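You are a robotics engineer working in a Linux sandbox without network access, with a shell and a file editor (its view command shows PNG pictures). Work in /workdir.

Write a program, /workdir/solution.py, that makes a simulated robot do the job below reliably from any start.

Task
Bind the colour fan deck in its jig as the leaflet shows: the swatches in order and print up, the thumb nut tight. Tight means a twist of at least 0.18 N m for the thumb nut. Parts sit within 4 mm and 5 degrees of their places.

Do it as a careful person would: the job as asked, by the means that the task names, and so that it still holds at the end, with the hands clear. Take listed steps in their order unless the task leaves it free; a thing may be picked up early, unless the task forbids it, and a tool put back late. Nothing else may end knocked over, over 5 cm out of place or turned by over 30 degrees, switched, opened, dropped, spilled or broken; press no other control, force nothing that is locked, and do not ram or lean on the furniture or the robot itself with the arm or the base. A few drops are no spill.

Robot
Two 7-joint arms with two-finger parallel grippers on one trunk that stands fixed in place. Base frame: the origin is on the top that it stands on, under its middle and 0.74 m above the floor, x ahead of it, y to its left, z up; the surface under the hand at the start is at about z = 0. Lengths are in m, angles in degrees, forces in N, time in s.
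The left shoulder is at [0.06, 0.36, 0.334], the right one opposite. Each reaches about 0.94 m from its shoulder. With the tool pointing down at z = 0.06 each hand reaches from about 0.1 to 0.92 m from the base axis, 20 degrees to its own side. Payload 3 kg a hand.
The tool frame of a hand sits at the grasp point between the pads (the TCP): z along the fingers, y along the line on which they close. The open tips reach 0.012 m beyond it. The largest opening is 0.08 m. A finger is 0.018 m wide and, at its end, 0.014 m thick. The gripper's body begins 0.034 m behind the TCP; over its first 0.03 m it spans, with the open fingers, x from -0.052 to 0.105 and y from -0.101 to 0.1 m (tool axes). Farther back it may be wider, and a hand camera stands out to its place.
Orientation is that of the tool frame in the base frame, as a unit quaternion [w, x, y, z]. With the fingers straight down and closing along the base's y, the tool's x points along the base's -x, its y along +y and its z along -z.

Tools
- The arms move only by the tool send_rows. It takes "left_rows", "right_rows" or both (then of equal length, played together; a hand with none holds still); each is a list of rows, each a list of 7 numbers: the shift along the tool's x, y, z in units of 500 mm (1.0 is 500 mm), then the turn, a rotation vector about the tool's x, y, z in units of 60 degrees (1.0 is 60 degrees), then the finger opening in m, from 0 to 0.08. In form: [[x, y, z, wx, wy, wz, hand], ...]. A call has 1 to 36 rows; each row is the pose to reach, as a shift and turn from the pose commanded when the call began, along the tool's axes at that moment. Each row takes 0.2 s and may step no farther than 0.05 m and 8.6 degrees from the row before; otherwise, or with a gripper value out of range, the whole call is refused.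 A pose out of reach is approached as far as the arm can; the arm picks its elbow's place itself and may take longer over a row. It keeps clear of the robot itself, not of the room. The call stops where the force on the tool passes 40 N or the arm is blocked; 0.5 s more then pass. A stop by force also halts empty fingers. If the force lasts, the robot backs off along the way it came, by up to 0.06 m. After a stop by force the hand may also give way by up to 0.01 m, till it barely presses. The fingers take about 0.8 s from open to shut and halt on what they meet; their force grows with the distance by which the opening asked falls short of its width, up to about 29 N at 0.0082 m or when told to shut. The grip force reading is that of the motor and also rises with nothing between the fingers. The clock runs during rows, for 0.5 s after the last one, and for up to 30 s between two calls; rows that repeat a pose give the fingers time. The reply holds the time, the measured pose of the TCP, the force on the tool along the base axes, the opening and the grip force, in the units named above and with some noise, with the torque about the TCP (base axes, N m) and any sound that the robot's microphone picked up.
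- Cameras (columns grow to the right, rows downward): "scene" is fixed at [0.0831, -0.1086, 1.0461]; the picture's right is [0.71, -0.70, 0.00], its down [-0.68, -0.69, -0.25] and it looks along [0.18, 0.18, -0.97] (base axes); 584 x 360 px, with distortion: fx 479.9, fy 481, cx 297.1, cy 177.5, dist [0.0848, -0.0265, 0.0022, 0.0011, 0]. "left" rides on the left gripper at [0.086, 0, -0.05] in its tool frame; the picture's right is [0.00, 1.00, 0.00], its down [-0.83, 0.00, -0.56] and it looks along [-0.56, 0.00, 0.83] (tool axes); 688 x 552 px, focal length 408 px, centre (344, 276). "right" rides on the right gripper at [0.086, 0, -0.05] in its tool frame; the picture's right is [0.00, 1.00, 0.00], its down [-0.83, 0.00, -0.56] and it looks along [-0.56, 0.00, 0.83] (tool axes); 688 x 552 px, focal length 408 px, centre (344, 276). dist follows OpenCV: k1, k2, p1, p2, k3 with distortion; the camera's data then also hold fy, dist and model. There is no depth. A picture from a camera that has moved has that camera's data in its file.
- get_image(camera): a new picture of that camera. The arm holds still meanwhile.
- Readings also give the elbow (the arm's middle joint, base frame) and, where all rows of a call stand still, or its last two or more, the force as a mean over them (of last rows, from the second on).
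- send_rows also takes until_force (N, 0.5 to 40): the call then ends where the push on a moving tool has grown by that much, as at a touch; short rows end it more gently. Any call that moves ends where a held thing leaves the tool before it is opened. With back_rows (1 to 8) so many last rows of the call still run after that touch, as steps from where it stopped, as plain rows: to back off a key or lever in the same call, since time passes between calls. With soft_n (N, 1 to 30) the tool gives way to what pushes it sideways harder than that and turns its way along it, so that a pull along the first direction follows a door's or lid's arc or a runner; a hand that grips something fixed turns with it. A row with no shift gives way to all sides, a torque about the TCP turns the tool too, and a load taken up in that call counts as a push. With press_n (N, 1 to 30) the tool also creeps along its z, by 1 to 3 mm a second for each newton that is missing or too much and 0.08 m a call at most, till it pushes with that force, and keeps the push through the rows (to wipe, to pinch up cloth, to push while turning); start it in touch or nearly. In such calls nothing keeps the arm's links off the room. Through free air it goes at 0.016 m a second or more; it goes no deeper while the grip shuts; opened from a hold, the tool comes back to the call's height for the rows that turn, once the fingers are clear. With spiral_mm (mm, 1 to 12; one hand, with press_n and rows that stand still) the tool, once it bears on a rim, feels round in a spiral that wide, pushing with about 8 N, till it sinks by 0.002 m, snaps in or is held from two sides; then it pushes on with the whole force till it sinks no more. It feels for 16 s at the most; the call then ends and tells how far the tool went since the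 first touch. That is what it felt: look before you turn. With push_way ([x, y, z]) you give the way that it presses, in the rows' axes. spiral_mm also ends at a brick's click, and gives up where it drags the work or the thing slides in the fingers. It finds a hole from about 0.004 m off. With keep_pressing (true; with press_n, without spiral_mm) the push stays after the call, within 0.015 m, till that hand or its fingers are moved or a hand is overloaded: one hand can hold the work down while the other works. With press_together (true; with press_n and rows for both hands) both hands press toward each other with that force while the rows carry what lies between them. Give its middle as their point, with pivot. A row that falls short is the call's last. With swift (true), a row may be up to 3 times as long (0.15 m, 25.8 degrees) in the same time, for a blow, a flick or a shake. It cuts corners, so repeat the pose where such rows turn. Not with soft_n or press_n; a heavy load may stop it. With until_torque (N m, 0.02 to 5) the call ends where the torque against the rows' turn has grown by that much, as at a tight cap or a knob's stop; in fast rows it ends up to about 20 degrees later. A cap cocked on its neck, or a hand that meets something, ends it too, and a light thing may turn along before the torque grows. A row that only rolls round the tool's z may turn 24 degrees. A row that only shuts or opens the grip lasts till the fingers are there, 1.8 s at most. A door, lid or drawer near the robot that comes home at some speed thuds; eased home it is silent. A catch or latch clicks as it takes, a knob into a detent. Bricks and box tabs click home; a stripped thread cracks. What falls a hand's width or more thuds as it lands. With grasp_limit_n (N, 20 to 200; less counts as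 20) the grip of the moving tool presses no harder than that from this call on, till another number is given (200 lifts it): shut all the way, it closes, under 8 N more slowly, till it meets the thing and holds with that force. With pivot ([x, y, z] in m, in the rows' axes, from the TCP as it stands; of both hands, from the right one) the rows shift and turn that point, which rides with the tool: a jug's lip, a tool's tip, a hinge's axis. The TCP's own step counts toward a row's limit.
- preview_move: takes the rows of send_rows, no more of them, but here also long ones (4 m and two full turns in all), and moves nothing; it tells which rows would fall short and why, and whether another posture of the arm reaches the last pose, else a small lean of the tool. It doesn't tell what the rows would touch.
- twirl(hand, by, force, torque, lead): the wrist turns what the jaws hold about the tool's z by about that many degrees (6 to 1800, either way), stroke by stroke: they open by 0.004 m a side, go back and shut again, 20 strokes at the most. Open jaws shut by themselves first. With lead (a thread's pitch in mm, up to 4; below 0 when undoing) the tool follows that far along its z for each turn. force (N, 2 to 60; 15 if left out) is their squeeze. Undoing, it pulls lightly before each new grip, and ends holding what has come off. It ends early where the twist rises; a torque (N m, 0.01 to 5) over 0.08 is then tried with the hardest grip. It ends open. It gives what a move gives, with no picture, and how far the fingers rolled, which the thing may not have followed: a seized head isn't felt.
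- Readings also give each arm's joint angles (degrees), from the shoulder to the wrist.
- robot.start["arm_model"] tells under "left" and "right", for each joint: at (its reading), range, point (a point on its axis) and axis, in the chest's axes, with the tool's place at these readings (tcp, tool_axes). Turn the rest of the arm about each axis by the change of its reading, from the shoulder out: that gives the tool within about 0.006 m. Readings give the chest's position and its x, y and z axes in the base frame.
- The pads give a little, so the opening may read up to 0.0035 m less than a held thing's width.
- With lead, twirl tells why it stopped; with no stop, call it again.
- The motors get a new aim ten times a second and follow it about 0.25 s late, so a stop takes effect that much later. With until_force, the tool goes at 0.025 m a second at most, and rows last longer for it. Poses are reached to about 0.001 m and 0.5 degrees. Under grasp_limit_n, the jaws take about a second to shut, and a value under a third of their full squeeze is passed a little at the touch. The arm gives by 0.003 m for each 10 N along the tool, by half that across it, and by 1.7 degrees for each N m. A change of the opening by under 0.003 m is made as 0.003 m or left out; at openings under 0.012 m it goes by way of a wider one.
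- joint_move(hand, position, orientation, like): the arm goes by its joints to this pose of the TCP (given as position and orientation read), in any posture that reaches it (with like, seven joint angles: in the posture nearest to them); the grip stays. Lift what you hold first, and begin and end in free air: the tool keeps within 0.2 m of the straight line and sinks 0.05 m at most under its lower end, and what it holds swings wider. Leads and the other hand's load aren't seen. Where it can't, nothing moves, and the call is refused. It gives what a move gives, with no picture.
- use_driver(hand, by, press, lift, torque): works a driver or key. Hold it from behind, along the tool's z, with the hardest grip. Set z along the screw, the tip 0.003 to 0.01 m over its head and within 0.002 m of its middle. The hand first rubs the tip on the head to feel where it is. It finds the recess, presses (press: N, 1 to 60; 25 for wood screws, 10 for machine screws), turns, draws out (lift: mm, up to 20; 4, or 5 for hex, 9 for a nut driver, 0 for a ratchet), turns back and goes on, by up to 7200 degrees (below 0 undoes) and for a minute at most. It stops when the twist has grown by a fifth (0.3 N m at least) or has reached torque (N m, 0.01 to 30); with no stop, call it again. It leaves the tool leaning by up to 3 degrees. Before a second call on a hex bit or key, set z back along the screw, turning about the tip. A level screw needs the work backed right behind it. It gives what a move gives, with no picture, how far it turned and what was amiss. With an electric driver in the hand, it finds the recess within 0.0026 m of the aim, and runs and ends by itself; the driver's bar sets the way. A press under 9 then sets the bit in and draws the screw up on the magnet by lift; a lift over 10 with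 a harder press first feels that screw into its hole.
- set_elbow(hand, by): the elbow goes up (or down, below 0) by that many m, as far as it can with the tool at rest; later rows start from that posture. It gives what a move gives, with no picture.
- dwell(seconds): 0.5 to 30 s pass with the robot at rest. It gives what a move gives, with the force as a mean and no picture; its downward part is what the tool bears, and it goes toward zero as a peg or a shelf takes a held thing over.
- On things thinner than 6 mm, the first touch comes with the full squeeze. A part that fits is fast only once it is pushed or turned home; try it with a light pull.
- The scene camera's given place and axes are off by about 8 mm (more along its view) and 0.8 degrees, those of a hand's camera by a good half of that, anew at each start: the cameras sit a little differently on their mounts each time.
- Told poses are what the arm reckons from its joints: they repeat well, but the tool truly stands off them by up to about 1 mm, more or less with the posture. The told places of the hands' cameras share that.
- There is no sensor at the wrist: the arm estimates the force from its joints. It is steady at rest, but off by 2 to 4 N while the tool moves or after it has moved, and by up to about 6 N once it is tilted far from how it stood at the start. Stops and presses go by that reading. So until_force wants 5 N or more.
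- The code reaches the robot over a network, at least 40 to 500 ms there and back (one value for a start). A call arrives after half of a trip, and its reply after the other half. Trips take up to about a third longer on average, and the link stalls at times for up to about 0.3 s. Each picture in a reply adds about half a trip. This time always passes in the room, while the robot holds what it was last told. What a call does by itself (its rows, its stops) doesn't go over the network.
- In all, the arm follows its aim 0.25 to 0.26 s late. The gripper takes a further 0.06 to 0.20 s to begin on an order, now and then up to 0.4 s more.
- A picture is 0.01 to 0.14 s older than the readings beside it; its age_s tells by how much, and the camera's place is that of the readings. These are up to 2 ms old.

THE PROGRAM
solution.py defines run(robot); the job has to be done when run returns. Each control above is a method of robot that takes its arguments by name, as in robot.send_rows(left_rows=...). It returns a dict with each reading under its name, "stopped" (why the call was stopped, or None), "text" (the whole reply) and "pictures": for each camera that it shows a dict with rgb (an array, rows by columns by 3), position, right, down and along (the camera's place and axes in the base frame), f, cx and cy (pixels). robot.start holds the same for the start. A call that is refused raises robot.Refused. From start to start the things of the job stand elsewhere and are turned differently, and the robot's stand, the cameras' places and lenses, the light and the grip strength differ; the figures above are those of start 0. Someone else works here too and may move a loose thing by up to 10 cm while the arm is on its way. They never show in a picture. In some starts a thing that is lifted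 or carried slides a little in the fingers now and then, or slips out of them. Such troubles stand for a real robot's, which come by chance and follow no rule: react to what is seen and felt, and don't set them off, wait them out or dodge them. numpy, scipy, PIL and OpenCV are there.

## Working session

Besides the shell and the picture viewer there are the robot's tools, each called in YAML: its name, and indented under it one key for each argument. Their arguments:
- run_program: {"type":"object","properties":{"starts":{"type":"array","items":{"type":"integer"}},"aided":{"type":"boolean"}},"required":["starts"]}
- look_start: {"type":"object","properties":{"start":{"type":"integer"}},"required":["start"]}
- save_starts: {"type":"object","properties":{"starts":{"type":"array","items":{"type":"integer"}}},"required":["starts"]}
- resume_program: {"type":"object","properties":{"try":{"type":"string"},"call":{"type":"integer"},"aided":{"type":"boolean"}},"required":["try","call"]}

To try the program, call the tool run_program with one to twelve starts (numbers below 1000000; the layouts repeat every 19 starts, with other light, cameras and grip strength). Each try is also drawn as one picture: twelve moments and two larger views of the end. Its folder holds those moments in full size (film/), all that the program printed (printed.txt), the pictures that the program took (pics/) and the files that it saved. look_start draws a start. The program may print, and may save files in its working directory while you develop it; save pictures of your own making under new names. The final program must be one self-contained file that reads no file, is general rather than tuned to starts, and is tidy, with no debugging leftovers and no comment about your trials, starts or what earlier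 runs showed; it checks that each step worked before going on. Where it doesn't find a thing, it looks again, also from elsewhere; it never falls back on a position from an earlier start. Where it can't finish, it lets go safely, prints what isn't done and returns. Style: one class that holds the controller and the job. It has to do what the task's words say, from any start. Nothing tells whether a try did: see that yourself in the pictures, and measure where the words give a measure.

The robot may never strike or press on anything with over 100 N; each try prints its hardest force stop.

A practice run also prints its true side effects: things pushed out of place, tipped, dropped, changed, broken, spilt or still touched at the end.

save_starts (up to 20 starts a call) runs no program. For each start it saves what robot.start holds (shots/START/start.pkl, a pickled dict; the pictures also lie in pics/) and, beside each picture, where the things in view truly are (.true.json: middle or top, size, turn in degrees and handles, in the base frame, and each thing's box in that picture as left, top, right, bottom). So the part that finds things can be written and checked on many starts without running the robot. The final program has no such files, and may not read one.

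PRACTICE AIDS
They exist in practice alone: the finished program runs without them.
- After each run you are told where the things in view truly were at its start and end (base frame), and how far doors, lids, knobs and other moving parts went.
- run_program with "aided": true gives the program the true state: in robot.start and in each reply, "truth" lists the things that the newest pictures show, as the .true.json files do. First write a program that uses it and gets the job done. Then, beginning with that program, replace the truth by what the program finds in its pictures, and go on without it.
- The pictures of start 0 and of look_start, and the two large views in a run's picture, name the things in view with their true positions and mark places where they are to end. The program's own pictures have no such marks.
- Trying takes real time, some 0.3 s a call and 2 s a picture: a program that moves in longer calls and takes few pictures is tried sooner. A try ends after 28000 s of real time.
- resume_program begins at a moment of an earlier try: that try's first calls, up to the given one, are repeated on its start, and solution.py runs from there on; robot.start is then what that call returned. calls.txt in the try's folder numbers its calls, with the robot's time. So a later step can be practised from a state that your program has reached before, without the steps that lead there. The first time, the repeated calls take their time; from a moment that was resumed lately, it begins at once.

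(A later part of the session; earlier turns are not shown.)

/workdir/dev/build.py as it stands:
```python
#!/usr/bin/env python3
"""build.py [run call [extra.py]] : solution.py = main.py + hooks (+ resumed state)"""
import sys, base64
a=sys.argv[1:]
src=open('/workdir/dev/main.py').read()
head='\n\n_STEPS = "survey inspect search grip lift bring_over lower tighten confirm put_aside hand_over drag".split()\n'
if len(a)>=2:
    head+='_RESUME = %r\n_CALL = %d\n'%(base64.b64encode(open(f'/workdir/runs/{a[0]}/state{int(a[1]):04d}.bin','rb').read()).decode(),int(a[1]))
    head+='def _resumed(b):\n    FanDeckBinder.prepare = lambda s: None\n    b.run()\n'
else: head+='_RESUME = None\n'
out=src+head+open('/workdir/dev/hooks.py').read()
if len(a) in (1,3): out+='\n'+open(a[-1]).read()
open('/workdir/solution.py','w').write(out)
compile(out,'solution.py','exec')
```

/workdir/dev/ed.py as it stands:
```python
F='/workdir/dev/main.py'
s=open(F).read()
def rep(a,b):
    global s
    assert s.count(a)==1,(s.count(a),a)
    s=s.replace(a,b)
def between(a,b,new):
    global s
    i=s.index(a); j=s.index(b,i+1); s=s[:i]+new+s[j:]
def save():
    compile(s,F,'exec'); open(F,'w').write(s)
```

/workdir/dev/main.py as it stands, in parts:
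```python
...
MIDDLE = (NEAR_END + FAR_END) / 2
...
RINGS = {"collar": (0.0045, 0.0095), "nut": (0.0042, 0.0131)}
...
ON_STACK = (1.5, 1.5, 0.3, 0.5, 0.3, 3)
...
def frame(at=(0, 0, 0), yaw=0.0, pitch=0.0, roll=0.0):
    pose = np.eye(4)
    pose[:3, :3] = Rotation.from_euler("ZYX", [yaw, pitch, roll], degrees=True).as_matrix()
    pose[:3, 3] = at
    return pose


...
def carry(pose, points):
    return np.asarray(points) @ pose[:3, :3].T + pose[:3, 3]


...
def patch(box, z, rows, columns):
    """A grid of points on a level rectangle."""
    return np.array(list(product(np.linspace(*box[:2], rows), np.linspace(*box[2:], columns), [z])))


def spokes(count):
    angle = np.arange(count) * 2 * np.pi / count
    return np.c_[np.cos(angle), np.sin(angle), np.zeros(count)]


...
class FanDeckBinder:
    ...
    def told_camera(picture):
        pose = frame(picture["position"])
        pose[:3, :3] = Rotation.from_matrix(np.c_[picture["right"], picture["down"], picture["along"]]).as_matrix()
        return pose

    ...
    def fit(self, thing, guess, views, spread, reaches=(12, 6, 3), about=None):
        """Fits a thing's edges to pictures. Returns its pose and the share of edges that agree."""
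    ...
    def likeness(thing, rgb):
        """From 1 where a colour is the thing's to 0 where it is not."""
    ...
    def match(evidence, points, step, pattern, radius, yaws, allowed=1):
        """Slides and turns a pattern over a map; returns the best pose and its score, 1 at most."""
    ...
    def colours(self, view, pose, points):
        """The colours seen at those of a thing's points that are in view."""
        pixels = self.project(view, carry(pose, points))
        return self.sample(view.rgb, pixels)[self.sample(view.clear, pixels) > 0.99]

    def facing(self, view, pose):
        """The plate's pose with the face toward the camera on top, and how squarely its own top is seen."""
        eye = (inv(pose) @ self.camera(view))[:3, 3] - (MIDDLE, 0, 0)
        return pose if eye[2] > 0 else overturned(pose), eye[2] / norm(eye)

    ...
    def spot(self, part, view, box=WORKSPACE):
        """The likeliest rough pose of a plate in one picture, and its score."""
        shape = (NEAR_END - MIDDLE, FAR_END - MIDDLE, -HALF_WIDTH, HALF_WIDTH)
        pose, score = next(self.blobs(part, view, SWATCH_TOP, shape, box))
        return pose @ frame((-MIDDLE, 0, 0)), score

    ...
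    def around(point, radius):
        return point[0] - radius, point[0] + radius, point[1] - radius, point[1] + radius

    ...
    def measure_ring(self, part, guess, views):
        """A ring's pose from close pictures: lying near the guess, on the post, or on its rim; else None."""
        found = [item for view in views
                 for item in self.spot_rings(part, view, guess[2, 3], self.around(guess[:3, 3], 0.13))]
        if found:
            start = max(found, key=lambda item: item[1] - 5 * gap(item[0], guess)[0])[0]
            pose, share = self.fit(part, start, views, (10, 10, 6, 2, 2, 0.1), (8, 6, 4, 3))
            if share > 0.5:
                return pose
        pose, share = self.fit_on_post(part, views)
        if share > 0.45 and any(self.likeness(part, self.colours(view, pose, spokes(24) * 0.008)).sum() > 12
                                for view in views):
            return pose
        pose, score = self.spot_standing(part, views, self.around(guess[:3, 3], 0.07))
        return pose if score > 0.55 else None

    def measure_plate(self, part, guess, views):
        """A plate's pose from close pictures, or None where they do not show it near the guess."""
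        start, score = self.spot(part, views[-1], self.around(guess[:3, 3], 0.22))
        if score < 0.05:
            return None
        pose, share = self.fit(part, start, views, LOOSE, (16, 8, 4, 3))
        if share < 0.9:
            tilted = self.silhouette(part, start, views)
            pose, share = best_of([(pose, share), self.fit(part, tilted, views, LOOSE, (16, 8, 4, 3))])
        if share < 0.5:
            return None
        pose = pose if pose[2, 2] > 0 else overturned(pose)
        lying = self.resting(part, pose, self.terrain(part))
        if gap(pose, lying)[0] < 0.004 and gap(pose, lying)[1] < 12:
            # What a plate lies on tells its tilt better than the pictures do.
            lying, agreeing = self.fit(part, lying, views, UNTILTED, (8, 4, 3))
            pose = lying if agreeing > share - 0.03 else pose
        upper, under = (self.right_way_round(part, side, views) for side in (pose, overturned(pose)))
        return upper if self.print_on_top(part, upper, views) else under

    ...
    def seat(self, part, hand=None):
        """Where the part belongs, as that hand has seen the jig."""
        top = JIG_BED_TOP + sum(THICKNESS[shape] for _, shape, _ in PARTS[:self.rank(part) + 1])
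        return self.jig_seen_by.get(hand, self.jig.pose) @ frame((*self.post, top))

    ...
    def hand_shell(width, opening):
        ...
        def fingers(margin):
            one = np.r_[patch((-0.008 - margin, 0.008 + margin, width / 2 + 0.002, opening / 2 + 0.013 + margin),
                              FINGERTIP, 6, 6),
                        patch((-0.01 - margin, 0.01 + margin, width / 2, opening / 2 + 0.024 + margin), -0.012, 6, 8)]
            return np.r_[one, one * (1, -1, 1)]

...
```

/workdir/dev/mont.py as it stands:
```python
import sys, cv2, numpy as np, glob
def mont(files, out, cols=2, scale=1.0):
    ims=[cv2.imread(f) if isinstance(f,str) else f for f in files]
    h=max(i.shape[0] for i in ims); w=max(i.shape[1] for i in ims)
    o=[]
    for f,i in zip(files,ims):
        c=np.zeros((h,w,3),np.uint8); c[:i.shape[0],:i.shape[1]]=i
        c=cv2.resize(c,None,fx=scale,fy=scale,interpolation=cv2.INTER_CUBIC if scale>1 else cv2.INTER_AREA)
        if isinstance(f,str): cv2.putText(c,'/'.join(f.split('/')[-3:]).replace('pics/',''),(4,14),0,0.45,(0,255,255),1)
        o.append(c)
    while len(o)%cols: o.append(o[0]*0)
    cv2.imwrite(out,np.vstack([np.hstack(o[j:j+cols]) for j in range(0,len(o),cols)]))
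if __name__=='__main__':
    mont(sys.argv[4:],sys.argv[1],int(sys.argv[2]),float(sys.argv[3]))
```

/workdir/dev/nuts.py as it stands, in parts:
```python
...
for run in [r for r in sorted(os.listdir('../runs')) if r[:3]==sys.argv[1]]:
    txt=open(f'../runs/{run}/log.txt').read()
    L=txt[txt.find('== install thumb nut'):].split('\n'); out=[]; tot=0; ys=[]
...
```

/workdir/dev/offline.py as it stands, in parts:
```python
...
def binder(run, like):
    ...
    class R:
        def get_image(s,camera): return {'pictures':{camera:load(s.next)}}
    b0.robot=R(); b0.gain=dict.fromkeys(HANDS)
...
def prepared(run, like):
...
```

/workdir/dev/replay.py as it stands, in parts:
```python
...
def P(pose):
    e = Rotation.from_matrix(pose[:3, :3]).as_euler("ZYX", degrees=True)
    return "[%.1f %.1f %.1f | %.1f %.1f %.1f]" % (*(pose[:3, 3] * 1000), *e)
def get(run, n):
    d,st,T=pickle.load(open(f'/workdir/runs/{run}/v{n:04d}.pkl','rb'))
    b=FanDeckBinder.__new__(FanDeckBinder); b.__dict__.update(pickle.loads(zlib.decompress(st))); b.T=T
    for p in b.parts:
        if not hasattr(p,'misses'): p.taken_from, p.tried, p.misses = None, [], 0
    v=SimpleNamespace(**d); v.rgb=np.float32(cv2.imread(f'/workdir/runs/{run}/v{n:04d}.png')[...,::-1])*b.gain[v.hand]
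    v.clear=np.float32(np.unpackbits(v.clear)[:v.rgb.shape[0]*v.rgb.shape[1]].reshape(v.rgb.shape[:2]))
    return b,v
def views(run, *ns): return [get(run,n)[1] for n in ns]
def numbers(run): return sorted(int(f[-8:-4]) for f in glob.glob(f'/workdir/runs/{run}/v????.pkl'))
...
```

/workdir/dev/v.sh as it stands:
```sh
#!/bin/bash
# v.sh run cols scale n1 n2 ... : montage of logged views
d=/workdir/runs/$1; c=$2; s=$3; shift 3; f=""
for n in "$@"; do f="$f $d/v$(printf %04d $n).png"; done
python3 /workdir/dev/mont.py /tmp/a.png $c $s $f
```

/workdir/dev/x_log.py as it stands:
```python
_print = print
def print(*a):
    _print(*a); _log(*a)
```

```bash
cd /workdir/dev; uniq -c ../runs/042_start1009/printed.txt; python3 - <<'E'
from offline import *
for run,n in (('043_start1009',466),('041_start72',458),('041_start58',179),('041_start58',357)):
    ns=numbers(run); b,v=get(run,n); part=[p for p in b.parts if p.done][-1]; vs=views(run,ns[ns.index(n)-1],n)
    s=b.seat(part,v.hand)
    print(run,[ '%.2f'%b.fit(part,s@d,vs,ON_STACK,(8,4,3))[1] for d in (np.eye(4),frame((0,0,-0.004)),frame((0,0,-0.008)),frame(pitch=4),frame(pitch=8),frame(roll=10),frame(yaw=8))])
b,vs,ps,look=prepared('042_start1009','043_start1009')
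for p in b.parts: print(p.name,p.pose is not None and P(p.pose))
calls={int(l.split()[0]):(l.split()[3],float(l.split()[1])) for l in open('../runs/042_start1009/calls.txt')}
imgs=[k for k in calls if calls[k][0]=='get_image']
out=[]
for d,n in zip(ps,imgs):
    tool=b.told_camera(d)@inv(b.mount[d['hand']])
    if n>370 and n<640: out.append('%s:%d,%d,%d'%(d['file'].split('/')[-1][:5],*(tool[:3,3]*1000)))
print(' '.join(out))
E
```

```text
      1 Trying again: the purple swatch sits askew in the fingers.
      1 Trying again: the blue swatch is not between the fingers.
      1 Trying again: the left arm does not reach.
      1 Trying again: the pink swatch is not between the fingers.
      1 Trying again: the pink swatch is nowhere to be seen.
      1 Trying again: the front cover lies the other way up.
      1 Trying again: the front cover could not be fitted.
      1 Trying again: the front cover lies the other way up.
      1 Trying again: the front cover could not be fitted.
      1 Trying again: the fingers have missed the front cover.
      1 Trying again: the front cover is no longer where it was.
      1 Trying again: the front cover could not be fitted.
      1 Trying again: the fingers have missed the front cover.
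      1 Trying again: the front cover could not be fitted.
      1 Stopped: the spacer collar could not be fitted. Not done: pink swatch, front cover, spacer collar, thumb nut
043_start1009 ['0.99', '0.85', '0.34', '0.98', '0.46', '0.82', '0.17']
041_start72 ['0.97', '0.73', '0.33', '0.51', '0.39', '0.62', '0.98']
041_start58 ['0.93', '0.72', '0.35', '0.59', '0.42', '0.68', '0.93']
041_start58 ['0.89', '0.71', '0.33', '0.50', '0.39', '0.64', '0.88']
back cover [247.8 295.8 18.0 | 114.2 0.0 0.0]
purple swatch [341.0 605.3 18.0 | 16.6 -0.0 -0.0]
blue swatch [227.3 179.8 18.0 | 0.2 -0.0 0.0]
teal swatch [257.7 658.8 18.0 | -163.4 0.0 0.0]
green swatch [387.0 179.6 18.0 | 0.1 -0.0 -0.0]
yellow swatch [209.6 487.3 18.0 | 16.3 0.0 -0.0]
orange swatch [319.8 677.2 18.0 | 17.0 -0.0 -0.0]
red swatch [322.6 105.2 18.0 | -179.8 -0.0 -0.0]
pink swatch [187.2 560.3 18.0 | 16.5 -0.0 -0.0]
front cover [386.7 254.9 18.0 | 0.2 0.0 -0.0]
spacer collar False
thumb nut [61.9 151.6 15.0 | -0.0 -0.0 0.0]
427_l:356,370,119 429_l:356,370,96 433_l:356,370,53 437_l:356,370,135 441_l:359,691,118 443_l:366,693,44 446_l:359,690,25 453_l:330,370,118 455_l:330,370,96 459_l:331,369,57 463_l:330,370,135 471_r:277,103,120 473_r:278,103,42 476_r:278,105,26 485_r:329,370,120 487_r:328,369,100 491_r:328,369,61 494_r:328,369,135 502_l:252,579,118 504_l:258,579,42 507_l:251,580,24 515_l:355,369,118 517_l:356,369,95 521_l:357,369,64 524_l:356,369,135 532_r:428,255,116 535_r:427,254,42 538_r:427,254,23 545_r:329,369,117 547_r:329,369,93 551_r:329,369,66 554_r:329,369,135 559_r:466,-655,165 562_r:466,-668,165 572_r:473,-648,165 575_r:473,-662,165 581_l:346,359,185 584_l:345,379,184 587_l:346,358,184 590_l:346,379,184 599_r:340,369,121 601_r:339,368,81 604_r:339,369,62 613_r:483,-8,324 615_l:468,81,307 617_l:467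,41,305 629_l:456,255,116 636_l:431,267,173 639_l:426,247,173 642_l:346,358,184 646_l:346,379,184 649_l:346,358,184 652_l:346,379,184 660_r:369,264,122 662_r:367,261,42 666_r:367,263,25 676_r:483,-11,316 678_l:465,74,335 680_l:467,34,332 691_l:414,105,116 698_l:426,112,173 701_l:427,96,172
```

```bash
cd /workdir/dev; python3 - <<'E'
from ed import *
rep("""        if share > 0.45 and any(self.likeness(part, self.colours(view, pose, spokes(24) * 0.008)).sum() > 12
                                for view in views):
            return pose
""","""        if share > 0.45 and self.shows_colour(part, pose, views):
            return pose
""")
rep("""    def facing(self, view, pose):
""",'''    def shows_colour(self, part, pose, views):
        """Whether a picture has the part's own colour over most of its face in this pose."""
        face = spokes(24) * 0.008 if part.shape in RINGS else patch((0.01, 0.1, -0.016, 0.016), 0, 10, 5)
        return any(self.likeness(part, self.colours(view, pose, face)).sum() > len(face) / 2 for view in views)

    def facing(self, view, pose):
''')
rep('''        """A plate's pose from close pictures, or None where they do not show it near the guess."""
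        start, score = self.spot(part, views[-1], self.around(guess[:3, 3], 0.22))
        if score < 0.05:
''','''        """A plate's pose from close pictures, or None where they show it neither on the stack nor near the guess."""
        start, score = self.fit(part, self.seat(part, views[0].hand), views, ON_STACK, (8, 4, 3))
        if score < 0.65 or not self.shows_colour(part, start, views):
            start, score = self.spot(part, views[-1], self.around(guess[:3, 3], 0.22))
        elif part.done:
            return start
        if score < 0.05:
''')
save()
E
cat > t_insp.py <<'E'
from offline import *
import os,sys
for run in sorted(os.listdir('../runs')):
    f=f'../runs/{run}/log.txt'
    if not os.path.exists(f) or run[:3]<sys.argv[1]: continue
    ns=numbers(run); ok=0
    for l in open(f):
        m=re.match(r'  INSPECTED (\w+ \w+) (.*) view (\d+)',l)
        if not m: continue
        n=int(m.group(3))
        if n not in ns or (run=='043_start1009' and n>620): continue
        b,v=get(run,n)
        part=next(p for p in b.parts if p.name==m.group(1))
        if part.shape in RINGS: continue
        vs=views(run,ns[ns.index(n)-1],n); t=b.T.get(part.name)
        guess=b.seat(part) if part.done else frame(t['centre'])
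        pose=b.measure_plate(part,guess,vs)
        off=None if pose is None else ((carry(pose,(MIDDLE,0,-0.002))-t['centre'])*1000).round()
        if off is None or norm(off[:2])>4 or (part.shape=='strip' and abs(off[2])>4) or pose[2,2]<0: print(run,n,part.name,part.done,m.group(2),'->',pose is not None and P(pose),off,t['tilt'])
        else: ok+=1
    print(run,'ok',ok)
E
timeout 560 python3 - 041 < t_insp.py
```

```text
041_start58 ok 6
041_start60 83 back cover False [461.8 -179.1 9.9 | -177.8 -2.2 -16.2] -> [461.8 -179.1 9.9 | -177.8 -2.2 -16.4] [  0.   7. -25.] 16
041_start60 ok 0
041_start61 ok 1
041_start62 ok 1
041_start63 ok 3
041_start65 77 back cover False [320.8 14.5 15.7 | -0.3 -0.9 -9.0] -> [320.8 14.5 15.7 | -0.3 -0.9 -9.0] [  0.  -5. -27.] 9
041_start65 ok 0
041_start66 84 back cover False [148.6 -275.1 8.8 | 44.2 -6.6 -5.7] -> [148.6 -275.1 8.8 | 44.2 -6.6 -5.7] [  5.   1. -27.] 9
041_start66 ok 1
041_start71 ok 1
041_start72 ok 7
041_start73 97 back cover False [233.6 -205.7 12.7 | -41.3 -6.7 5.4] -> [233.6 -205.7 12.7 | -41.3 -6.7 5.4] [  4.  -1. -28.] 9
041_start73 ok 5
043_start1009 498 pink swatch True False -> False None 0
043_start1009 545 front cover False False -> [533.7 253.5 28.0 | -87.2 1.1 61.6] [104. 101.  10.] 180
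043_start1009 554 front cover False [535.1 253.1 20.5 | -87.4 1.0 -89.8] -> [535.0 253.1 20.6 | -87.4 1.1 -89.8] [101. 101.   4.] 180
043_start1009 560 pink swatch True False -> False None 180
043_start1009 574 front cover False [542.1 175.7 59.3 | 92.3 1.7 124.3] -> [536.8 260.0 65.1 | -83.9 10.8 -128.0] [106. 108.  41.] 180
043_start1009 580 pink swatch True False -> False None 180
043_start1009 594 front cover False False -> [542.7 178.4 60.6 | 92.5 1.5 123.5] [105. 121.  45.] 180
043_start1009 603 front cover False [541.8 180.5 63.3 | 91.8 4.4 122.4] -> [542.9 178.2 60.3 | 92.6 1.2 123.7] [105. 121.  44.] 180
043_start1009 609 pink swatch True False -> False None 180
043_start1009 ok 7
043_start1017 81 back cover False [162.9 -269.8 9.2 | 33.2 -11.5 -8.3] -> [162.9 -269.8 9.2 | 33.2 -11.5 -8.3] [  8.  -2. -28.] 14
043_start1017 ok 6
```

```bash
cd /workdir/dev; sed -n 1060,1101p ../runs/043_start1009/log.txt | grep -v joint | cut -c1-165; ./v.sh 043_start1009 2 0.9 542 545
```

```text
   #534 775s send_ l  at [414.8 104.8 115.1] F [-1.0, -1.1, -0.9] op 0.0396 g 22  
   #535 look left
  fit front cover v[535] [482.3 105.5 112.1 | -179.9 -0.0 0.1] share 0.00 moved 0.0 mm 0.0 deg vs truth [1.8 0.4 1.1]
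  fit front cover v[535] [482.3 105.5 112.1 | -179.9 -0.0 0.1] share 0.00 moved 0.0 mm 0.0 deg vs truth [1.8 0.4 1.1]
  fit front cover v[535] [480.1 105.5 98.1 | -179.8 -12.0 0.0] share 0.00 moved 0.0 mm 0.0 deg vs truth [ 0.3  0.4 -3. ]
  fit front cover v[535] [481.6 105.4 126.2 | -179.9 12.0 0.1] share 0.00 moved 0.0 mm 0.0 deg vs truth [2.6 0.3 5.4]
  fit front cover v[535] [475.1 105.5 84.9 | -179.8 -24.0 -0.0] share 0.00 moved 0.0 mm 0.0 deg vs truth [-2.1  0.4 -6.6]
  fit front cover v[535] [477.9 105.4 139.9 | -179.9 24.0 0.1] share 0.00 moved 0.0 mm 0.0 deg vs truth [2.3 0.3 9.8]
  fit front cover v[535] [464.3 105.6 69.5 | -179.7 -40.0 -0.1] share 0.00 moved 0.0 mm 0.0 deg vs truth [ -6.4   0.4 -10.5]
  fit front cover v[535] [468.8 105.3 156.4 | -180.0 40.0 0.2] share 0.00 moved 0.0 mm 0.0 deg vs truth [ 0.7  0.3 15.3]
  in hand [-67.6 0.6 3.3 | -0.2 -0.2 -179.8]
   #536 781s send_ l {'until_force': 12} at [415.  104.6  25.8] F [-0.7, -0.7, 1.4] op 0.0396 g 22  
   #537 783s send_ l {'until_force': 6} at [415.1 104.6  22.1] F [0.1, 0.0, 2.5] op 0.0396 g 22 STOP stopped in row 7 (left hand): the force on the tool changed by a
   #538 784s send_ l  at [415.1 104.6  22. ] F [0.5, -0.1, 1.7] op 0.0525 g 0  
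   #539 786s send_ l  at [414.7 105.  114.3] F [-0.7, -1.1, 0.0] op 0.0525 g 0  
 - inspect front cover call 539
      POSTURE differs [-10.   0.  10.  -0.  -0.   0.   0.] [ 37.  -0.  -3. 144.  -1.  41.  -7.]
   #541 789s send_ l  at [427.  112.5 173.3] F [0.1, -1.1, 0.2] op 0.0795 g 0  
   #542 look left
      POSTURE differs [-9.  0.  9. -0. -0.  0.  0.] [ 35.  -0.  -1. 145.   8.  36.  70.]
   #544 793s send_ l  at [427.2  97.4 173.7] F [-0.8, -0.2, 0.4] op 0.0795 g 0  
   #545 look left
  fit front cover v[542, 545] [546.4 234.1 8.2 | -86.4 2.1 -13.0] share 0.49 moved 12.5 mm 13.7 deg vs truth [114.9  81.8 -11.5]
  fit front cover v[542, 545] [506.2 241.9 63.0 | -73.9 18.7 76.3] share 0.46 moved 11.3 mm 10.1 deg vs truth [86.5 94.4 31.3]
  INSPECTED front cover False view 545
 - search front cover call 545
   #547 796s send_ l  at [441.6 105.  301.9] F [-0.3, -0.8, 0.0] op 0.0795 g 0  
   #548 look left
 - inspect front cover call 548
   #550 799s send_ l  at [447.1  94.6 173. ] F [-0.4, 0.4, 0.0] op 0.0795 g 0  
   #551 look left
   #553 803s send_ l  at [426.9  97.8 173. ] F [0.1, -0.4, 0.2] op 0.0795 g 0  
   #554 look left
  fit front cover v[551, 554] [551.1 241.2 -1.6 | -88.1 0.0 -20.0] share 0.40 moved 23.8 mm 20.1 deg vs truth [118.   88.8 -19.5]
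  fit front cover v[551, 554] [531.1 252.9 20.5 | -87.4 1.0 90.2] share 0.61 moved 4.2 mm 18.9 deg vs truth [101.2 100.6   3.6]
  INSPECTED front cover [535.1 253.1 20.5 | -87.4 1.0 -89.8] view 554
 - inspect pink swatch call 554
```

View /tmp/a.png

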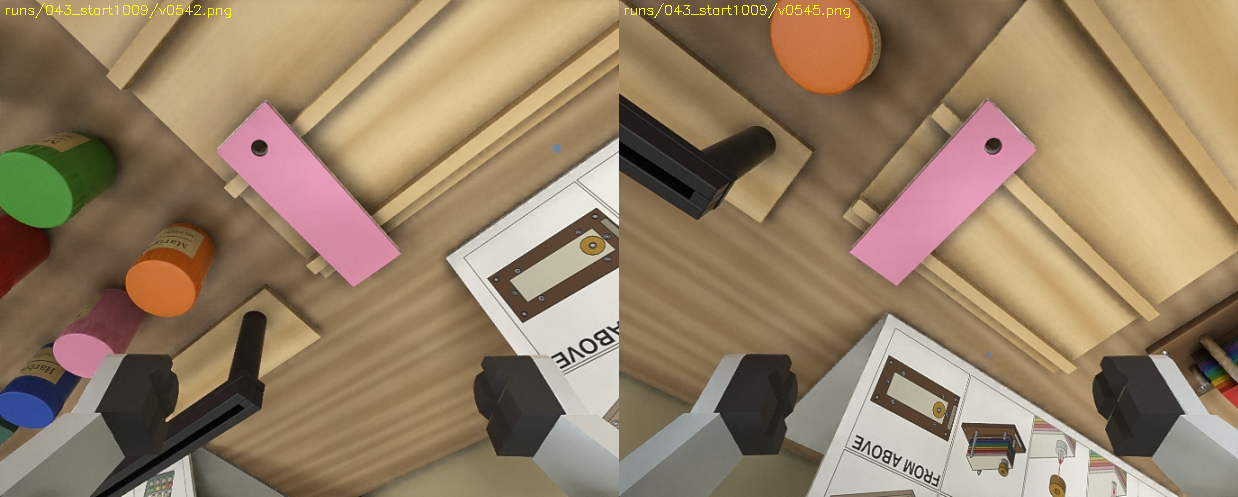

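```bash
cd /workdir/dev; python3 - <<'E'
from ed import *
rep("width / 2 + 0.002, opening / 2 + 0.013 + margin)","width / 2 - 0.0015, opening / 2 + 0.013 + margin)")
save()
E
awk 'length>120' main.py; cp main.py main_v7.py; ./build.py x_log.py
```

```text
(no output)
```

run_program:
  starts: [1009,1017,1028,1036,1043,1046,1049,1055,1066,1100]
  aided: true

```text
start 1009: the program ran to its end; ended at 1111 s after 638 calls; force stops 0; side effects: none; picture: runs/044_start1009/film.png
truly, at the start (base frame, m): back cover middle [0.226, 0.343, 0.042], turned 24.0 degrees; purple swatch middle [0.385, 0.619, 0.016], turned -74.0 degrees; blue swatch middle [0.273, 0.18, 0.016], turned -90.0 degrees; teal swatch middle [0.21, 0.646, 0.016], turned 106.0 degrees; green swatch middle [0.433, 0.18, 0.016], turned -90.0 degrees; yellow swatch middle [0.252, 0.502, 0.016], turned -74.0 degrees; orange swatch middle [0.364, 0.691, 0.016], turned -74.0 degrees; red swatch middle [0.273, 0.105, 0.016], turned 90.0 degrees; pink swatch middle [0.231, 0.574, 0.016], turned -74.0 degrees; front cover middle [0.433, 0.255, 0.016], turned -90.0 degrees; spacer collar middle [0.216, 0.395, 0.005], turned -92.0 degrees; sign arch middle [0.479, -0.07, 0.048], turned -90.0 degrees; orange tester pot middle [0.404, 0.009, 0.026], turned -120.0 degrees; arch holder middle [0.495, -0.07, 0.011], turned -90.0 degrees; pink tester pot middle [0.404, -0.073, 0.026], turned -60.0 degrees; green tester pot middle [0.322, 0.009, 0.026], turned -105.0 degrees
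truly, at the end (base frame, m): back cover middle [0.335, 0.37, 0.048], turned -91.0 degrees; purple swatch middle [0.335, 0.37, 0.024], turned -91.0 degrees; blue swatch middle [0.335, 0.37, 0.028], turned -91.0 degrees; teal swatch middle [0.335, 0.371, 0.032], turned -91.0 degrees; green swatch middle [0.335, 0.37, 0.036], turned -91.0 degrees; yellow swatch middle [0.335, 0.371, 0.04], turned -91.0 degrees; orange swatch middle [0.335, 0.371, 0.044], turned -91.0 degrees; red swatch middle [0.335, 0.37, 0.048], turned -91.0 degrees; pink swatch middle [0.336, 0.371, 0.052], turned -91.0 degrees; front cover middle [0.335, 0.371, 0.056], turned -91.0 degrees; spacer collar middle [0.289, 0.371, 0.062], turned 115.0 degrees; thumb nut middle [0.288, 0.371, 0.073], turned -175.0 degrees
Trying again: the left arm does not reach.
Trying again: the red swatch is not between the fingers.
The fan deck is bound.

start 1017: the program ran to its end; ended at 1133 s after 616 calls; force stops 0; side effects: none; picture: runs/044_start1017/film.png
truly, at the start (base frame, m): back cover middle [0.194, -0.242, 0.045], turned -58.0 degrees; purple swatch middle [0.362, 0.138, 0.016], turned -65.0 degrees; blue swatch middle [0.237, -0.319, 0.016], turned -92.0 degrees; teal swatch middle [0.185, 0.139, 0.016], turned 115.0 degrees; green swatch middle [0.397, -0.326, 0.016], turned -92.0 degrees; yellow swatch middle [0.248, 0.003, 0.016], turned -65.0 degrees; orange swatch middle [0.33, 0.206, 0.016], turned -65.0 degrees; red swatch middle [0.234, -0.394, 0.016], turned 88.0 degrees; pink swatch middle [0.216, 0.071, 0.016], turned -65.0 degrees; front cover middle [0.401, -0.251, 0.016], turned -92.0 degrees; spacer collar middle [0.453, -0.15, 0.005], turned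 -150.0 degrees; thumb nut middle [0.557, -0.407, 0.007], turned 77.0 degrees; sign arch middle [0.479, -0.57, 0.048], turned -90.0 degrees; orange tester pot middle [0.404, -0.491, 0.026], turned -120.0 degrees; arch holder middle [0.495, -0.57, 0.011], turned -90.0 degrees; pink tester pot middle [0.404, -0.573, 0.026], turned -60.0 degrees
truly, at the end (base frame, m): back cover middle [0.335, -0.13, 0.048], turned -90.0 degrees; purple swatch middle [0.336, -0.13, 0.024], turned -89.0 degrees; blue swatch middle [0.335, -0.13, 0.028], turned -89.0 degrees; teal swatch middle [0.335, -0.131, 0.032], turned -89.0 degrees; green swatch middle [0.335, -0.13, 0.036], turned -89.0 degrees; yellow swatch middle [0.335, -0.13, 0.04], turned -90.0 degrees; orange swatch middle [0.334, -0.13, 0.044], turned -89.0 degrees; red swatch middle [0.335, -0.13, 0.048], turned -89.0 degrees; pink swatch middle [0.334, -0.13, 0.052], turned -89.0 degrees; front cover middle [0.335, -0.13, 0.056], turned -89.0 degrees; spacer collar middle [0.288, -0.131, 0.062], turned -157.0 degrees; thumb nut middle [0.287, -0.131, 0.073], turned -17.0 degrees
Trying again: the yellow swatch is not between the fingers.
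Trying again: the pink swatch is not between the fingers.
The fan deck is bound.

start 1028: the program ran to its end; ended at 1126 s after 604 calls; force stops 0; side effects: none; picture: runs/044_start1028/film.png
truly, at the start (base frame, m): back cover middle [0.226, 0.343, 0.042], turned 24.0 degrees; purple swatch middle [0.385, 0.619, 0.016], turned -74.0 degrees; blue swatch middle [0.273, 0.18, 0.016], turned -90.0 degrees; teal swatch middle [0.21, 0.646, 0.016], turned 106.0 degrees; green swatch middle [0.433, 0.18, 0.016], turned -90.0 degrees; yellow swatch middle [0.252, 0.502, 0.016], turned -74.0 degrees; orange swatch middle [0.364, 0.691, 0.016], turned -74.0 degrees; red swatch middle [0.273, 0.105, 0.016], turned 90.0 degrees; pink swatch middle [0.231, 0.574, 0.016], turned -74.0 degrees; front cover middle [0.433, 0.255, 0.016], turned -90.0 degrees; thumb nut middle [0.059, 0.152, 0.007], turned -83.0 degrees; orange tester pot middle [0.404, 0.009, 0.026], turned -120.0 degrees; leaflet middle [0.621, 0.356, 0.133], turned -88.0 degrees; green tester pot middle [0.322, 0.009, 0.026], turned -105.0 degrees; ribbed drying board middle [0.308, 0.597, 0.007], turned -74.0 degrees; red tester pot middle [0.322, -0.073, 0.026], turned -65.0 degrees
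truly, at the end (base frame, m): back cover middle [0.336, 0.37, 0.048], turned -90.0 degrees; purple swatch middle [0.336, 0.37, 0.024], turned -90.0 degrees; blue swatch middle [0.335, 0.37, 0.028], turned -90.0 degrees; teal swatch middle [0.335, 0.37, 0.032], turned -90.0 degrees; green swatch middle [0.335, 0.37, 0.036], turned -90.0 degrees; yellow swatch middle [0.335, 0.37, 0.04], turned -89.0 degrees; orange swatch middle [0.336, 0.371, 0.044], turned -89.0 degrees; red swatch middle [0.335, 0.371, 0.048], turned -90.0 degrees; pink swatch middle [0.336, 0.37, 0.052], turned -90.0 degrees; front cover middle [0.335, 0.37, 0.056], turned -90.0 degrees; spacer collar middle [0.288, 0.37, 0.062], turned 123.0 degrees; thumb nut middle [0.288, 0.37, 0.073], turned 170.0 degrees
Trying again: the left arm does not reach.
The fan deck is bound.

start 1036: the program ran to its end; ended at 1013 s after 540 calls; force stops 0; side effects: none; picture: runs/044_start1036/film.png
truly, at the start (base frame, m): back cover middle [0.194, -0.242, 0.045], turned -58.0 degrees; purple swatch middle [0.362, 0.138, 0.016], turned -65.0 degrees; blue swatch middle [0.237, -0.319, 0.016], turned -92.0 degrees; teal swatch middle [0.185, 0.139, 0.016], turned 115.0 degrees; green swatch middle [0.397, -0.326, 0.016], turned -92.0 degrees; yellow swatch middle [0.248, 0.003, 0.016], turned -65.0 degrees; orange swatch middle [0.33, 0.206, 0.016], turned -65.0 degrees; red swatch middle [0.234, -0.394, 0.016], turned 88.0 degrees; pink swatch middle [0.216, 0.071, 0.016], turned -65.0 degrees; front cover middle [0.4, -0.251, 0.016], turned -92.0 degrees; spacer collar middle [0.453, -0.151, 0.005], turned -150.0 degrees; thumb nut middle [0.556, -0.407, 0.007], turned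 77.0 degrees; leaflet middle [0.59, -0.125, 0.133], turned -87.0 degrees; orange tester pot middle [0.404, -0.491, 0.026], turned -120.0 degrees; ribbed drying board middle [0.317, -0.323, 0.007], turned -92.0 degrees; sign arch middle [0.479, -0.57, 0.048], turned -90.0 degrees
truly, at the end (base frame, m): back cover middle [0.336, -0.13, 0.048], turned -91.0 degrees; purple swatch middle [0.336, -0.13, 0.024], turned -90.0 degrees; blue swatch middle [0.336, -0.13, 0.028], turned -91.0 degrees; teal swatch middle [0.336, -0.13, 0.032], turned -91.0 degrees; green swatch middle [0.336, -0.129, 0.036], turned -91.0 degrees; yellow swatch middle [0.336, -0.13, 0.04], turned -91.0 degrees; orange swatch middle [0.336, -0.13, 0.044], turned -91.0 degrees; red swatch middle [0.335, -0.13, 0.048], turned -91.0 degrees; pink swatch middle [0.336, -0.13, 0.052], turned -91.0 degrees; front cover middle [0.335, -0.13, 0.056], turned -91.0 degrees; spacer collar middle [0.288, -0.129, 0.062], turned -162.0 degrees; thumb nut middle [0.288, -0.129, 0.073], turned -160.0 degrees
The fan deck is bound.

start 1043: the program ran to its end; ended at 962 s after 446 calls; force stops 0; side effects: none; picture: runs/044_start1043/film.png
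truly, at the start (base frame, m): back cover middle [0.368, -0.058, 0.031], turned -83.0 degrees; purple swatch middle [0.411, 0.119, 0.016], turned -74.0 degrees; blue swatch middle [0.253, -0.315, 0.016], turned -90.0 degrees; teal swatch middle [0.236, 0.147, 0.016], turned 106.0 degrees; green swatch middle [0.413, -0.315, 0.016], turned -90.0 degrees; yellow swatch middle [0.278, 0.003, 0.016], turned -74.0 degrees; orange swatch middle [0.39, 0.191, 0.016], turned -74.0 degrees; red swatch middle [0.253, -0.39, 0.016], turned 90.0 degrees; pink swatch middle [0.257, 0.075, 0.016], turned -74.0 degrees; front cover middle [0.412, -0.24, 0.016], turned -90.0 degrees; spacer collar middle [0.204, -0.131, 0.005], turned -3.0 degrees; thumb nut middle [0.579, -0.427, 0.007], turned -144.0 degrees; leaflet middle [0.62, -0.133, 0.133], turned -94.0 degrees; sign arch middle [0.479, -0.57, 0.048], turned -90.0 degrees; orange tester pot middle [0.404, -0.491, 0.026], turned -120.0 degrees; arch holder middle [0.495, -0.57, 0.011], turned -90.0 degrees
truly, at the end (base frame, m): back cover middle [0.334, -0.13, 0.048], turned -89.0 degrees; purple swatch middle [0.334, -0.13, 0.024], turned -89.0 degrees; blue swatch middle [0.334, -0.13, 0.028], turned -89.0 degrees; teal swatch middle [0.334, -0.13, 0.032], turned -89.0 degrees; green swatch middle [0.334, -0.13, 0.036], turned -89.0 degrees; yellow swatch middle [0.334, -0.13, 0.04], turned -89.0 degrees; orange swatch middle [0.333, -0.13, 0.044], turned -89.0 degrees; red swatch middle [0.333, -0.13, 0.048], turned -89.0 degrees; pink swatch middle [0.333, -0.13, 0.052], turned -89.0 degrees; front cover middle [0.334, -0.13, 0.056], turned -89.0 degrees; spacer collar middle [0.287, -0.131, 0.062], turned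 -142.0 degrees; thumb nut middle [0.287, -0.131, 0.073], turned 142.0 degrees
The fan deck is bound.

start 1046: the program ran to its end; ended at 1061 s after 553 calls; force stops 0; side effects: none; picture: runs/044_start1046/film.png
truly, at the start (base frame, m): back cover middle [0.132, -0.098, 0.031], turned -120.0 degrees; purple swatch middle [0.373, 0.059, 0.016], turned -90.0 degrees; blue swatch middle [0.214, -0.32, 0.016], turned -91.0 degrees; teal swatch middle [0.212, 0.133, 0.016], turned 90.0 degrees; green swatch middle [0.374, -0.323, 0.016], turned -91.0 degrees; yellow swatch middle [0.214, -0.017, 0.016], turned -90.0 degrees; orange swatch middle [0.372, 0.134, 0.016], turned -90.0 degrees; red swatch middle [0.213, -0.395, 0.016], turned 89.0 degrees; pink swatch middle [0.213, 0.058, 0.016], turned -90.0 degrees; front cover middle [0.376, -0.248, 0.016], turned -91.0 degrees; spacer collar middle [0.113, -0.024, 0.005], turned -31.0 degrees; thumb nut middle [0.483, -0.401, 0.007], turned 16.0 degrees; leaflet middle [0.566, -0.118, 0.133], turned -91.0 degrees; ribbed drying board middle [0.294, -0.321, 0.007], turned -91.0 degrees; ribbed drying board middle [0.293, 0.058, 0.007], turned -90.0 degrees; orange tester pot middle [0.354, -0.491, 0.026], turned -120.0 degrees
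truly, at the end (base frame, m): back cover middle [0.285, -0.13, 0.048], turned -91.0 degrees; purple swatch middle [0.285, -0.13, 0.024], turned -91.0 degrees; blue swatch middle [0.285, -0.13, 0.028], turned -91.0 degrees; teal swatch middle [0.286, -0.129, 0.032], turned -91.0 degrees; green swatch middle [0.284, -0.129, 0.036], turned -91.0 degrees; yellow swatch middle [0.285, -0.129, 0.04], turned -91.0 degrees; orange swatch middle [0.285, -0.13, 0.044], turned -90.0 degrees; red swatch middle [0.285, -0.13, 0.048], turned -90.0 degrees; pink swatch middle [0.285, -0.13, 0.052], turned -90.0 degrees; front cover middle [0.285, -0.129, 0.056], turned -90.0 degrees; spacer collar middle [0.238, -0.13, 0.062], turned 128.0 degrees; thumb nut middle [0.238, -0.129, 0.073], turned -38.0 degrees
Trying again: the red swatch sits askew in the fingers.
Trying again: the right arm has no room to turn the thumb nut.
The fan deck is bound.

start 1049: the program ran to its end; ended at 911 s after 485 calls; force stops 0; side effects: none; picture: runs/044_start1049/film.png
truly, at the start (base frame, m): back cover middle [0.305, 0.037, 0.043], turned 107.0 degrees; purple swatch middle [0.375, 0.161, 0.016], turned -90.0 degrees; blue swatch middle [0.263, -0.228, 0.016], turned -91.0 degrees; teal swatch middle [0.215, 0.236, 0.016], turned 90.0 degrees; green swatch middle [0.423, -0.23, 0.016], turned -91.0 degrees; yellow swatch middle [0.215, 0.086, 0.016], turned -90.0 degrees; orange swatch middle [0.375, 0.236, 0.016], turned -90.0 degrees; red swatch middle [0.261, -0.303, 0.016], turned 89.0 degrees; pink swatch middle [0.215, 0.161, 0.016], turned -90.0 degrees; front cover middle [0.424, -0.155, 0.016], turned -91.0 degrees; spacer collar middle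 [0.454, 0.344, 0.005], turned 0.0 degrees; thumb nut middle [0.544, -0.266, 0.007], turned -44.0 degrees; leaflet middle [0.618, -0.01, 0.133], turned -89.0 degrees; ribbed drying board middle [0.295, 0.161, 0.007], turned -90.0 degrees; ribbed drying board middle [0.343, -0.229, 0.007], turned -91.0 degrees
truly, at the end (base frame, m): back cover middle [0.334, -0.031, 0.048], turned -90.0 degrees; purple swatch middle [0.334, -0.031, 0.024], turned -90.0 degrees; teal swatch middle [0.334, -0.029, 0.032], turned -90.0 degrees; green swatch middle [0.334, -0.03, 0.036], turned -90.0 degrees; yellow swatch middle [0.335, -0.03, 0.04], turned -90.0 degrees; orange swatch middle [0.334, -0.03, 0.044], turned -90.0 degrees; red swatch middle [0.335, -0.031, 0.048], turned -90.0 degrees; pink swatch middle [0.335, -0.03, 0.052], turned -90.0 degrees; front cover middle [0.334, -0.03, 0.056], turned -90.0 degrees; spacer collar middle [0.287, -0.031, 0.062], turned 146.0 degrees; thumb nut middle [0.287, -0.031, 0.073], turned -117.0 degrees
The fan deck is bound.

start 1055: the program ran to its end; ended at 995 s after 549 calls; force stops 0; side effects: none; picture: runs/044_start1055/film.png
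truly, at the start (base frame, m): back cover middle [0.194, -0.242, 0.045], turned -58.0 degrees; purple swatch middle [0.362, 0.138, 0.016], turned -65.0 degrees; blue swatch middle [0.237, -0.319, 0.016], turned -92.0 degrees; teal swatch middle [0.185, 0.139, 0.016], turned 115.0 degrees; green swatch middle [0.397, -0.326, 0.016], turned -92.0 degrees; yellow swatch middle [0.248, 0.003, 0.016], turned -65.0 degrees; orange swatch middle [0.33, 0.206, 0.016], turned -65.0 degrees; red swatch middle [0.234, -0.394, 0.016], turned 88.0 degrees; pink swatch middle [0.216, 0.071, 0.016], turned -65.0 degrees; front cover middle [0.401, -0.251, 0.016], turned -92.0 degrees; spacer collar middle [0.453, -0.15, 0.005], turned -150.0 degrees; thumb nut middle [0.557, -0.407, 0.007], turned 77.0 degrees; leaflet middle [0.59, -0.124, 0.133], turned -87.0 degrees; ribbed drying board middle [0.317, -0.323, 0.007], turned -92.0 degrees; orange tester pot middle [0.404, -0.491, 0.026], turned -120.0 degrees; green tester pot middle [0.322, -0.491, 0.026], turned -105.0 degrees
truly, at the end (base frame, m): back cover middle [0.336, -0.13, 0.048], turned -90.0 degrees; purple swatch middle [0.336, -0.13, 0.024], turned -90.0 degrees; blue swatch middle [0.336, -0.13, 0.028], turned -90.0 degrees; teal swatch middle [0.336, -0.13, 0.032], turned -90.0 degrees; green swatch middle [0.336, -0.13, 0.036], turned -89.0 degrees; yellow swatch middle [0.336, -0.13, 0.04], turned -89.0 degrees; orange swatch middle [0.335, -0.13, 0.044], turned -89.0 degrees; red swatch middle [0.336, -0.13, 0.048], turned -89.0 degrees; pink swatch middle [0.336, -0.13, 0.052], turned -90.0 degrees; front cover middle [0.336, -0.13, 0.056], turned -89.0 degrees; spacer collar middle [0.289, -0.131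, 0.062], turned -167.0 degrees; thumb nut middle [0.288, -0.13, 0.073], turned -154.0 degrees
The fan deck is bound.

start 1066: the program ran to its end; ended at 1569 s after 788 calls; force stops 0; side effects: none; picture: runs/044_start1066/film.png
truly, at the start (base frame, m): back cover middle [0.226, 0.343, 0.042], turned 24.0 degrees; purple swatch middle [0.385, 0.619, 0.016], turned -74.0 degrees; blue swatch middle [0.273, 0.18, 0.016], turned -90.0 degrees; teal swatch middle [0.21, 0.646, 0.016], turned 106.0 degrees; green swatch middle [0.433, 0.18, 0.016], turned -90.0 degrees; yellow swatch middle [0.252, 0.502, 0.016], turned -74.0 degrees; orange swatch middle [0.364, 0.691, 0.016], turned -74.0 degrees; red swatch middle [0.273, 0.105, 0.016], turned 90.0 degrees; pink swatch middle [0.231, 0.574, 0.016], turned -74.0 degrees; front cover middle [0.433, 0.255, 0.016], turned -90.0 degrees; spacer collar middle [0.216, 0.395, 0.005], turned -92.0 degrees; sign arch middle [0.479, -0.07, 0.048], turned -90.0 degrees; leaflet middle [0.621, 0.356, 0.133], turned -88.0 degrees; orange tester pot middle [0.404, 0.009, 0.026], turned -120.0 degrees; arch holder middle [0.495, -0.07, 0.011], turned -90.0 degrees; pink tester pot middle [0.404, -0.073, 0.026], turned -60.0 degrees
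truly, at the end (base frame, m): back cover middle [0.335, 0.37, 0.048], turned -90.0 degrees; purple swatch middle [0.335, 0.37, 0.024], turned -90.0 degrees; blue swatch middle [0.334, 0.37, 0.028], turned -90.0 degrees; teal swatch middle [0.334, 0.37, 0.032], turned -90.0 degrees; green swatch middle [0.334, 0.37, 0.036], turned -90.0 degrees; yellow swatch middle [0.334, 0.371, 0.04], turned -90.0 degrees; orange swatch middle [0.335, 0.37, 0.044], turned -89.0 degrees; red swatch middle [0.334, 0.371, 0.048], turned -90.0 degrees; pink swatch middle [0.336, 0.371, 0.052], turned -90.0 degrees; front cover middle [0.335, 0.371, 0.056], turned -90.0 degrees; spacer collar middle [0.288, 0.37, 0.062], turned 122.0 degrees; thumb nut middle [0.288, 0.37, 0.073], turned -173.0 degrees
Trying again: the blue swatch is not between the fingers.
Trying again: the left arm does not reach.
Trying again: the left arm does not reach.
Trying again: the left arm does not reach.
Trying again: the spacer collar is not between the fingers.
The fan deck is bound.

start 1100: the program ran to its end; ended at 828 s after 440 calls; force stops 0; side effects: none; picture: runs/044_start1100/film.png
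truly, at the start (base frame, m): back cover middle [0.368, -0.058, 0.031], turned -83.0 degrees; purple swatch middle [0.411, 0.119, 0.016], turned -74.0 degrees; blue swatch middle [0.253, -0.315, 0.016], turned -90.0 degrees; teal swatch middle [0.236, 0.147, 0.016], turned 106.0 degrees; green swatch middle [0.413, -0.315, 0.016], turned -90.0 degrees; yellow swatch middle [0.278, 0.003, 0.016], turned -74.0 degrees; orange swatch middle [0.39, 0.191, 0.016], turned -74.0 degrees; red swatch middle [0.253, -0.39, 0.016], turned 90.0 degrees; pink swatch middle [0.257, 0.075, 0.016], turned -74.0 degrees; front cover middle [0.412, -0.24, 0.016], turned -90.0 degrees; spacer collar middle [0.204, -0.131, 0.005], turned -3.0 degrees; thumb nut middle [0.579, -0.427, 0.007], turned -144.0 degrees; leaflet middle [0.62, -0.133, 0.133], turned -94.0 degrees; ribbed drying board middle [0.333, -0.315, 0.007], turned -90.0 degrees; ribbed drying board middle [0.334, 0.097, 0.007], turned -74.0 degrees; orange tester pot middle [0.404, -0.491, 0.026], turned -120.0 degrees
truly, at the end (base frame, m): back cover middle [0.335, -0.13, 0.048], turned -90.0 degrees; purple swatch middle [0.335, -0.13, 0.024], turned -90.0 degrees; blue swatch middle [0.336, -0.13, 0.028], turned -90.0 degrees; teal swatch middle [0.336, -0.13, 0.032], turned -90.0 degrees; green swatch middle [0.335, -0.13, 0.036], turned -90.0 degrees; yellow swatch middle [0.336, -0.13, 0.04], turned -89.0 degrees; orange swatch middle [0.335, -0.13, 0.044], turned -90.0 degrees; red swatch middle [0.335, -0.13, 0.048], turned -90.0 degrees; pink swatch middle [0.335, -0.13, 0.052], turned -89.0 degrees; front cover middle [0.335, -0.13, 0.056], turned -89.0 degrees; spacer collar middle [0.288, -0.131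, 0.062], turned 17.0 degrees; thumb nut middle [0.288, -0.13, 0.073], turned 143.0 degrees
The fan deck is bound.
```

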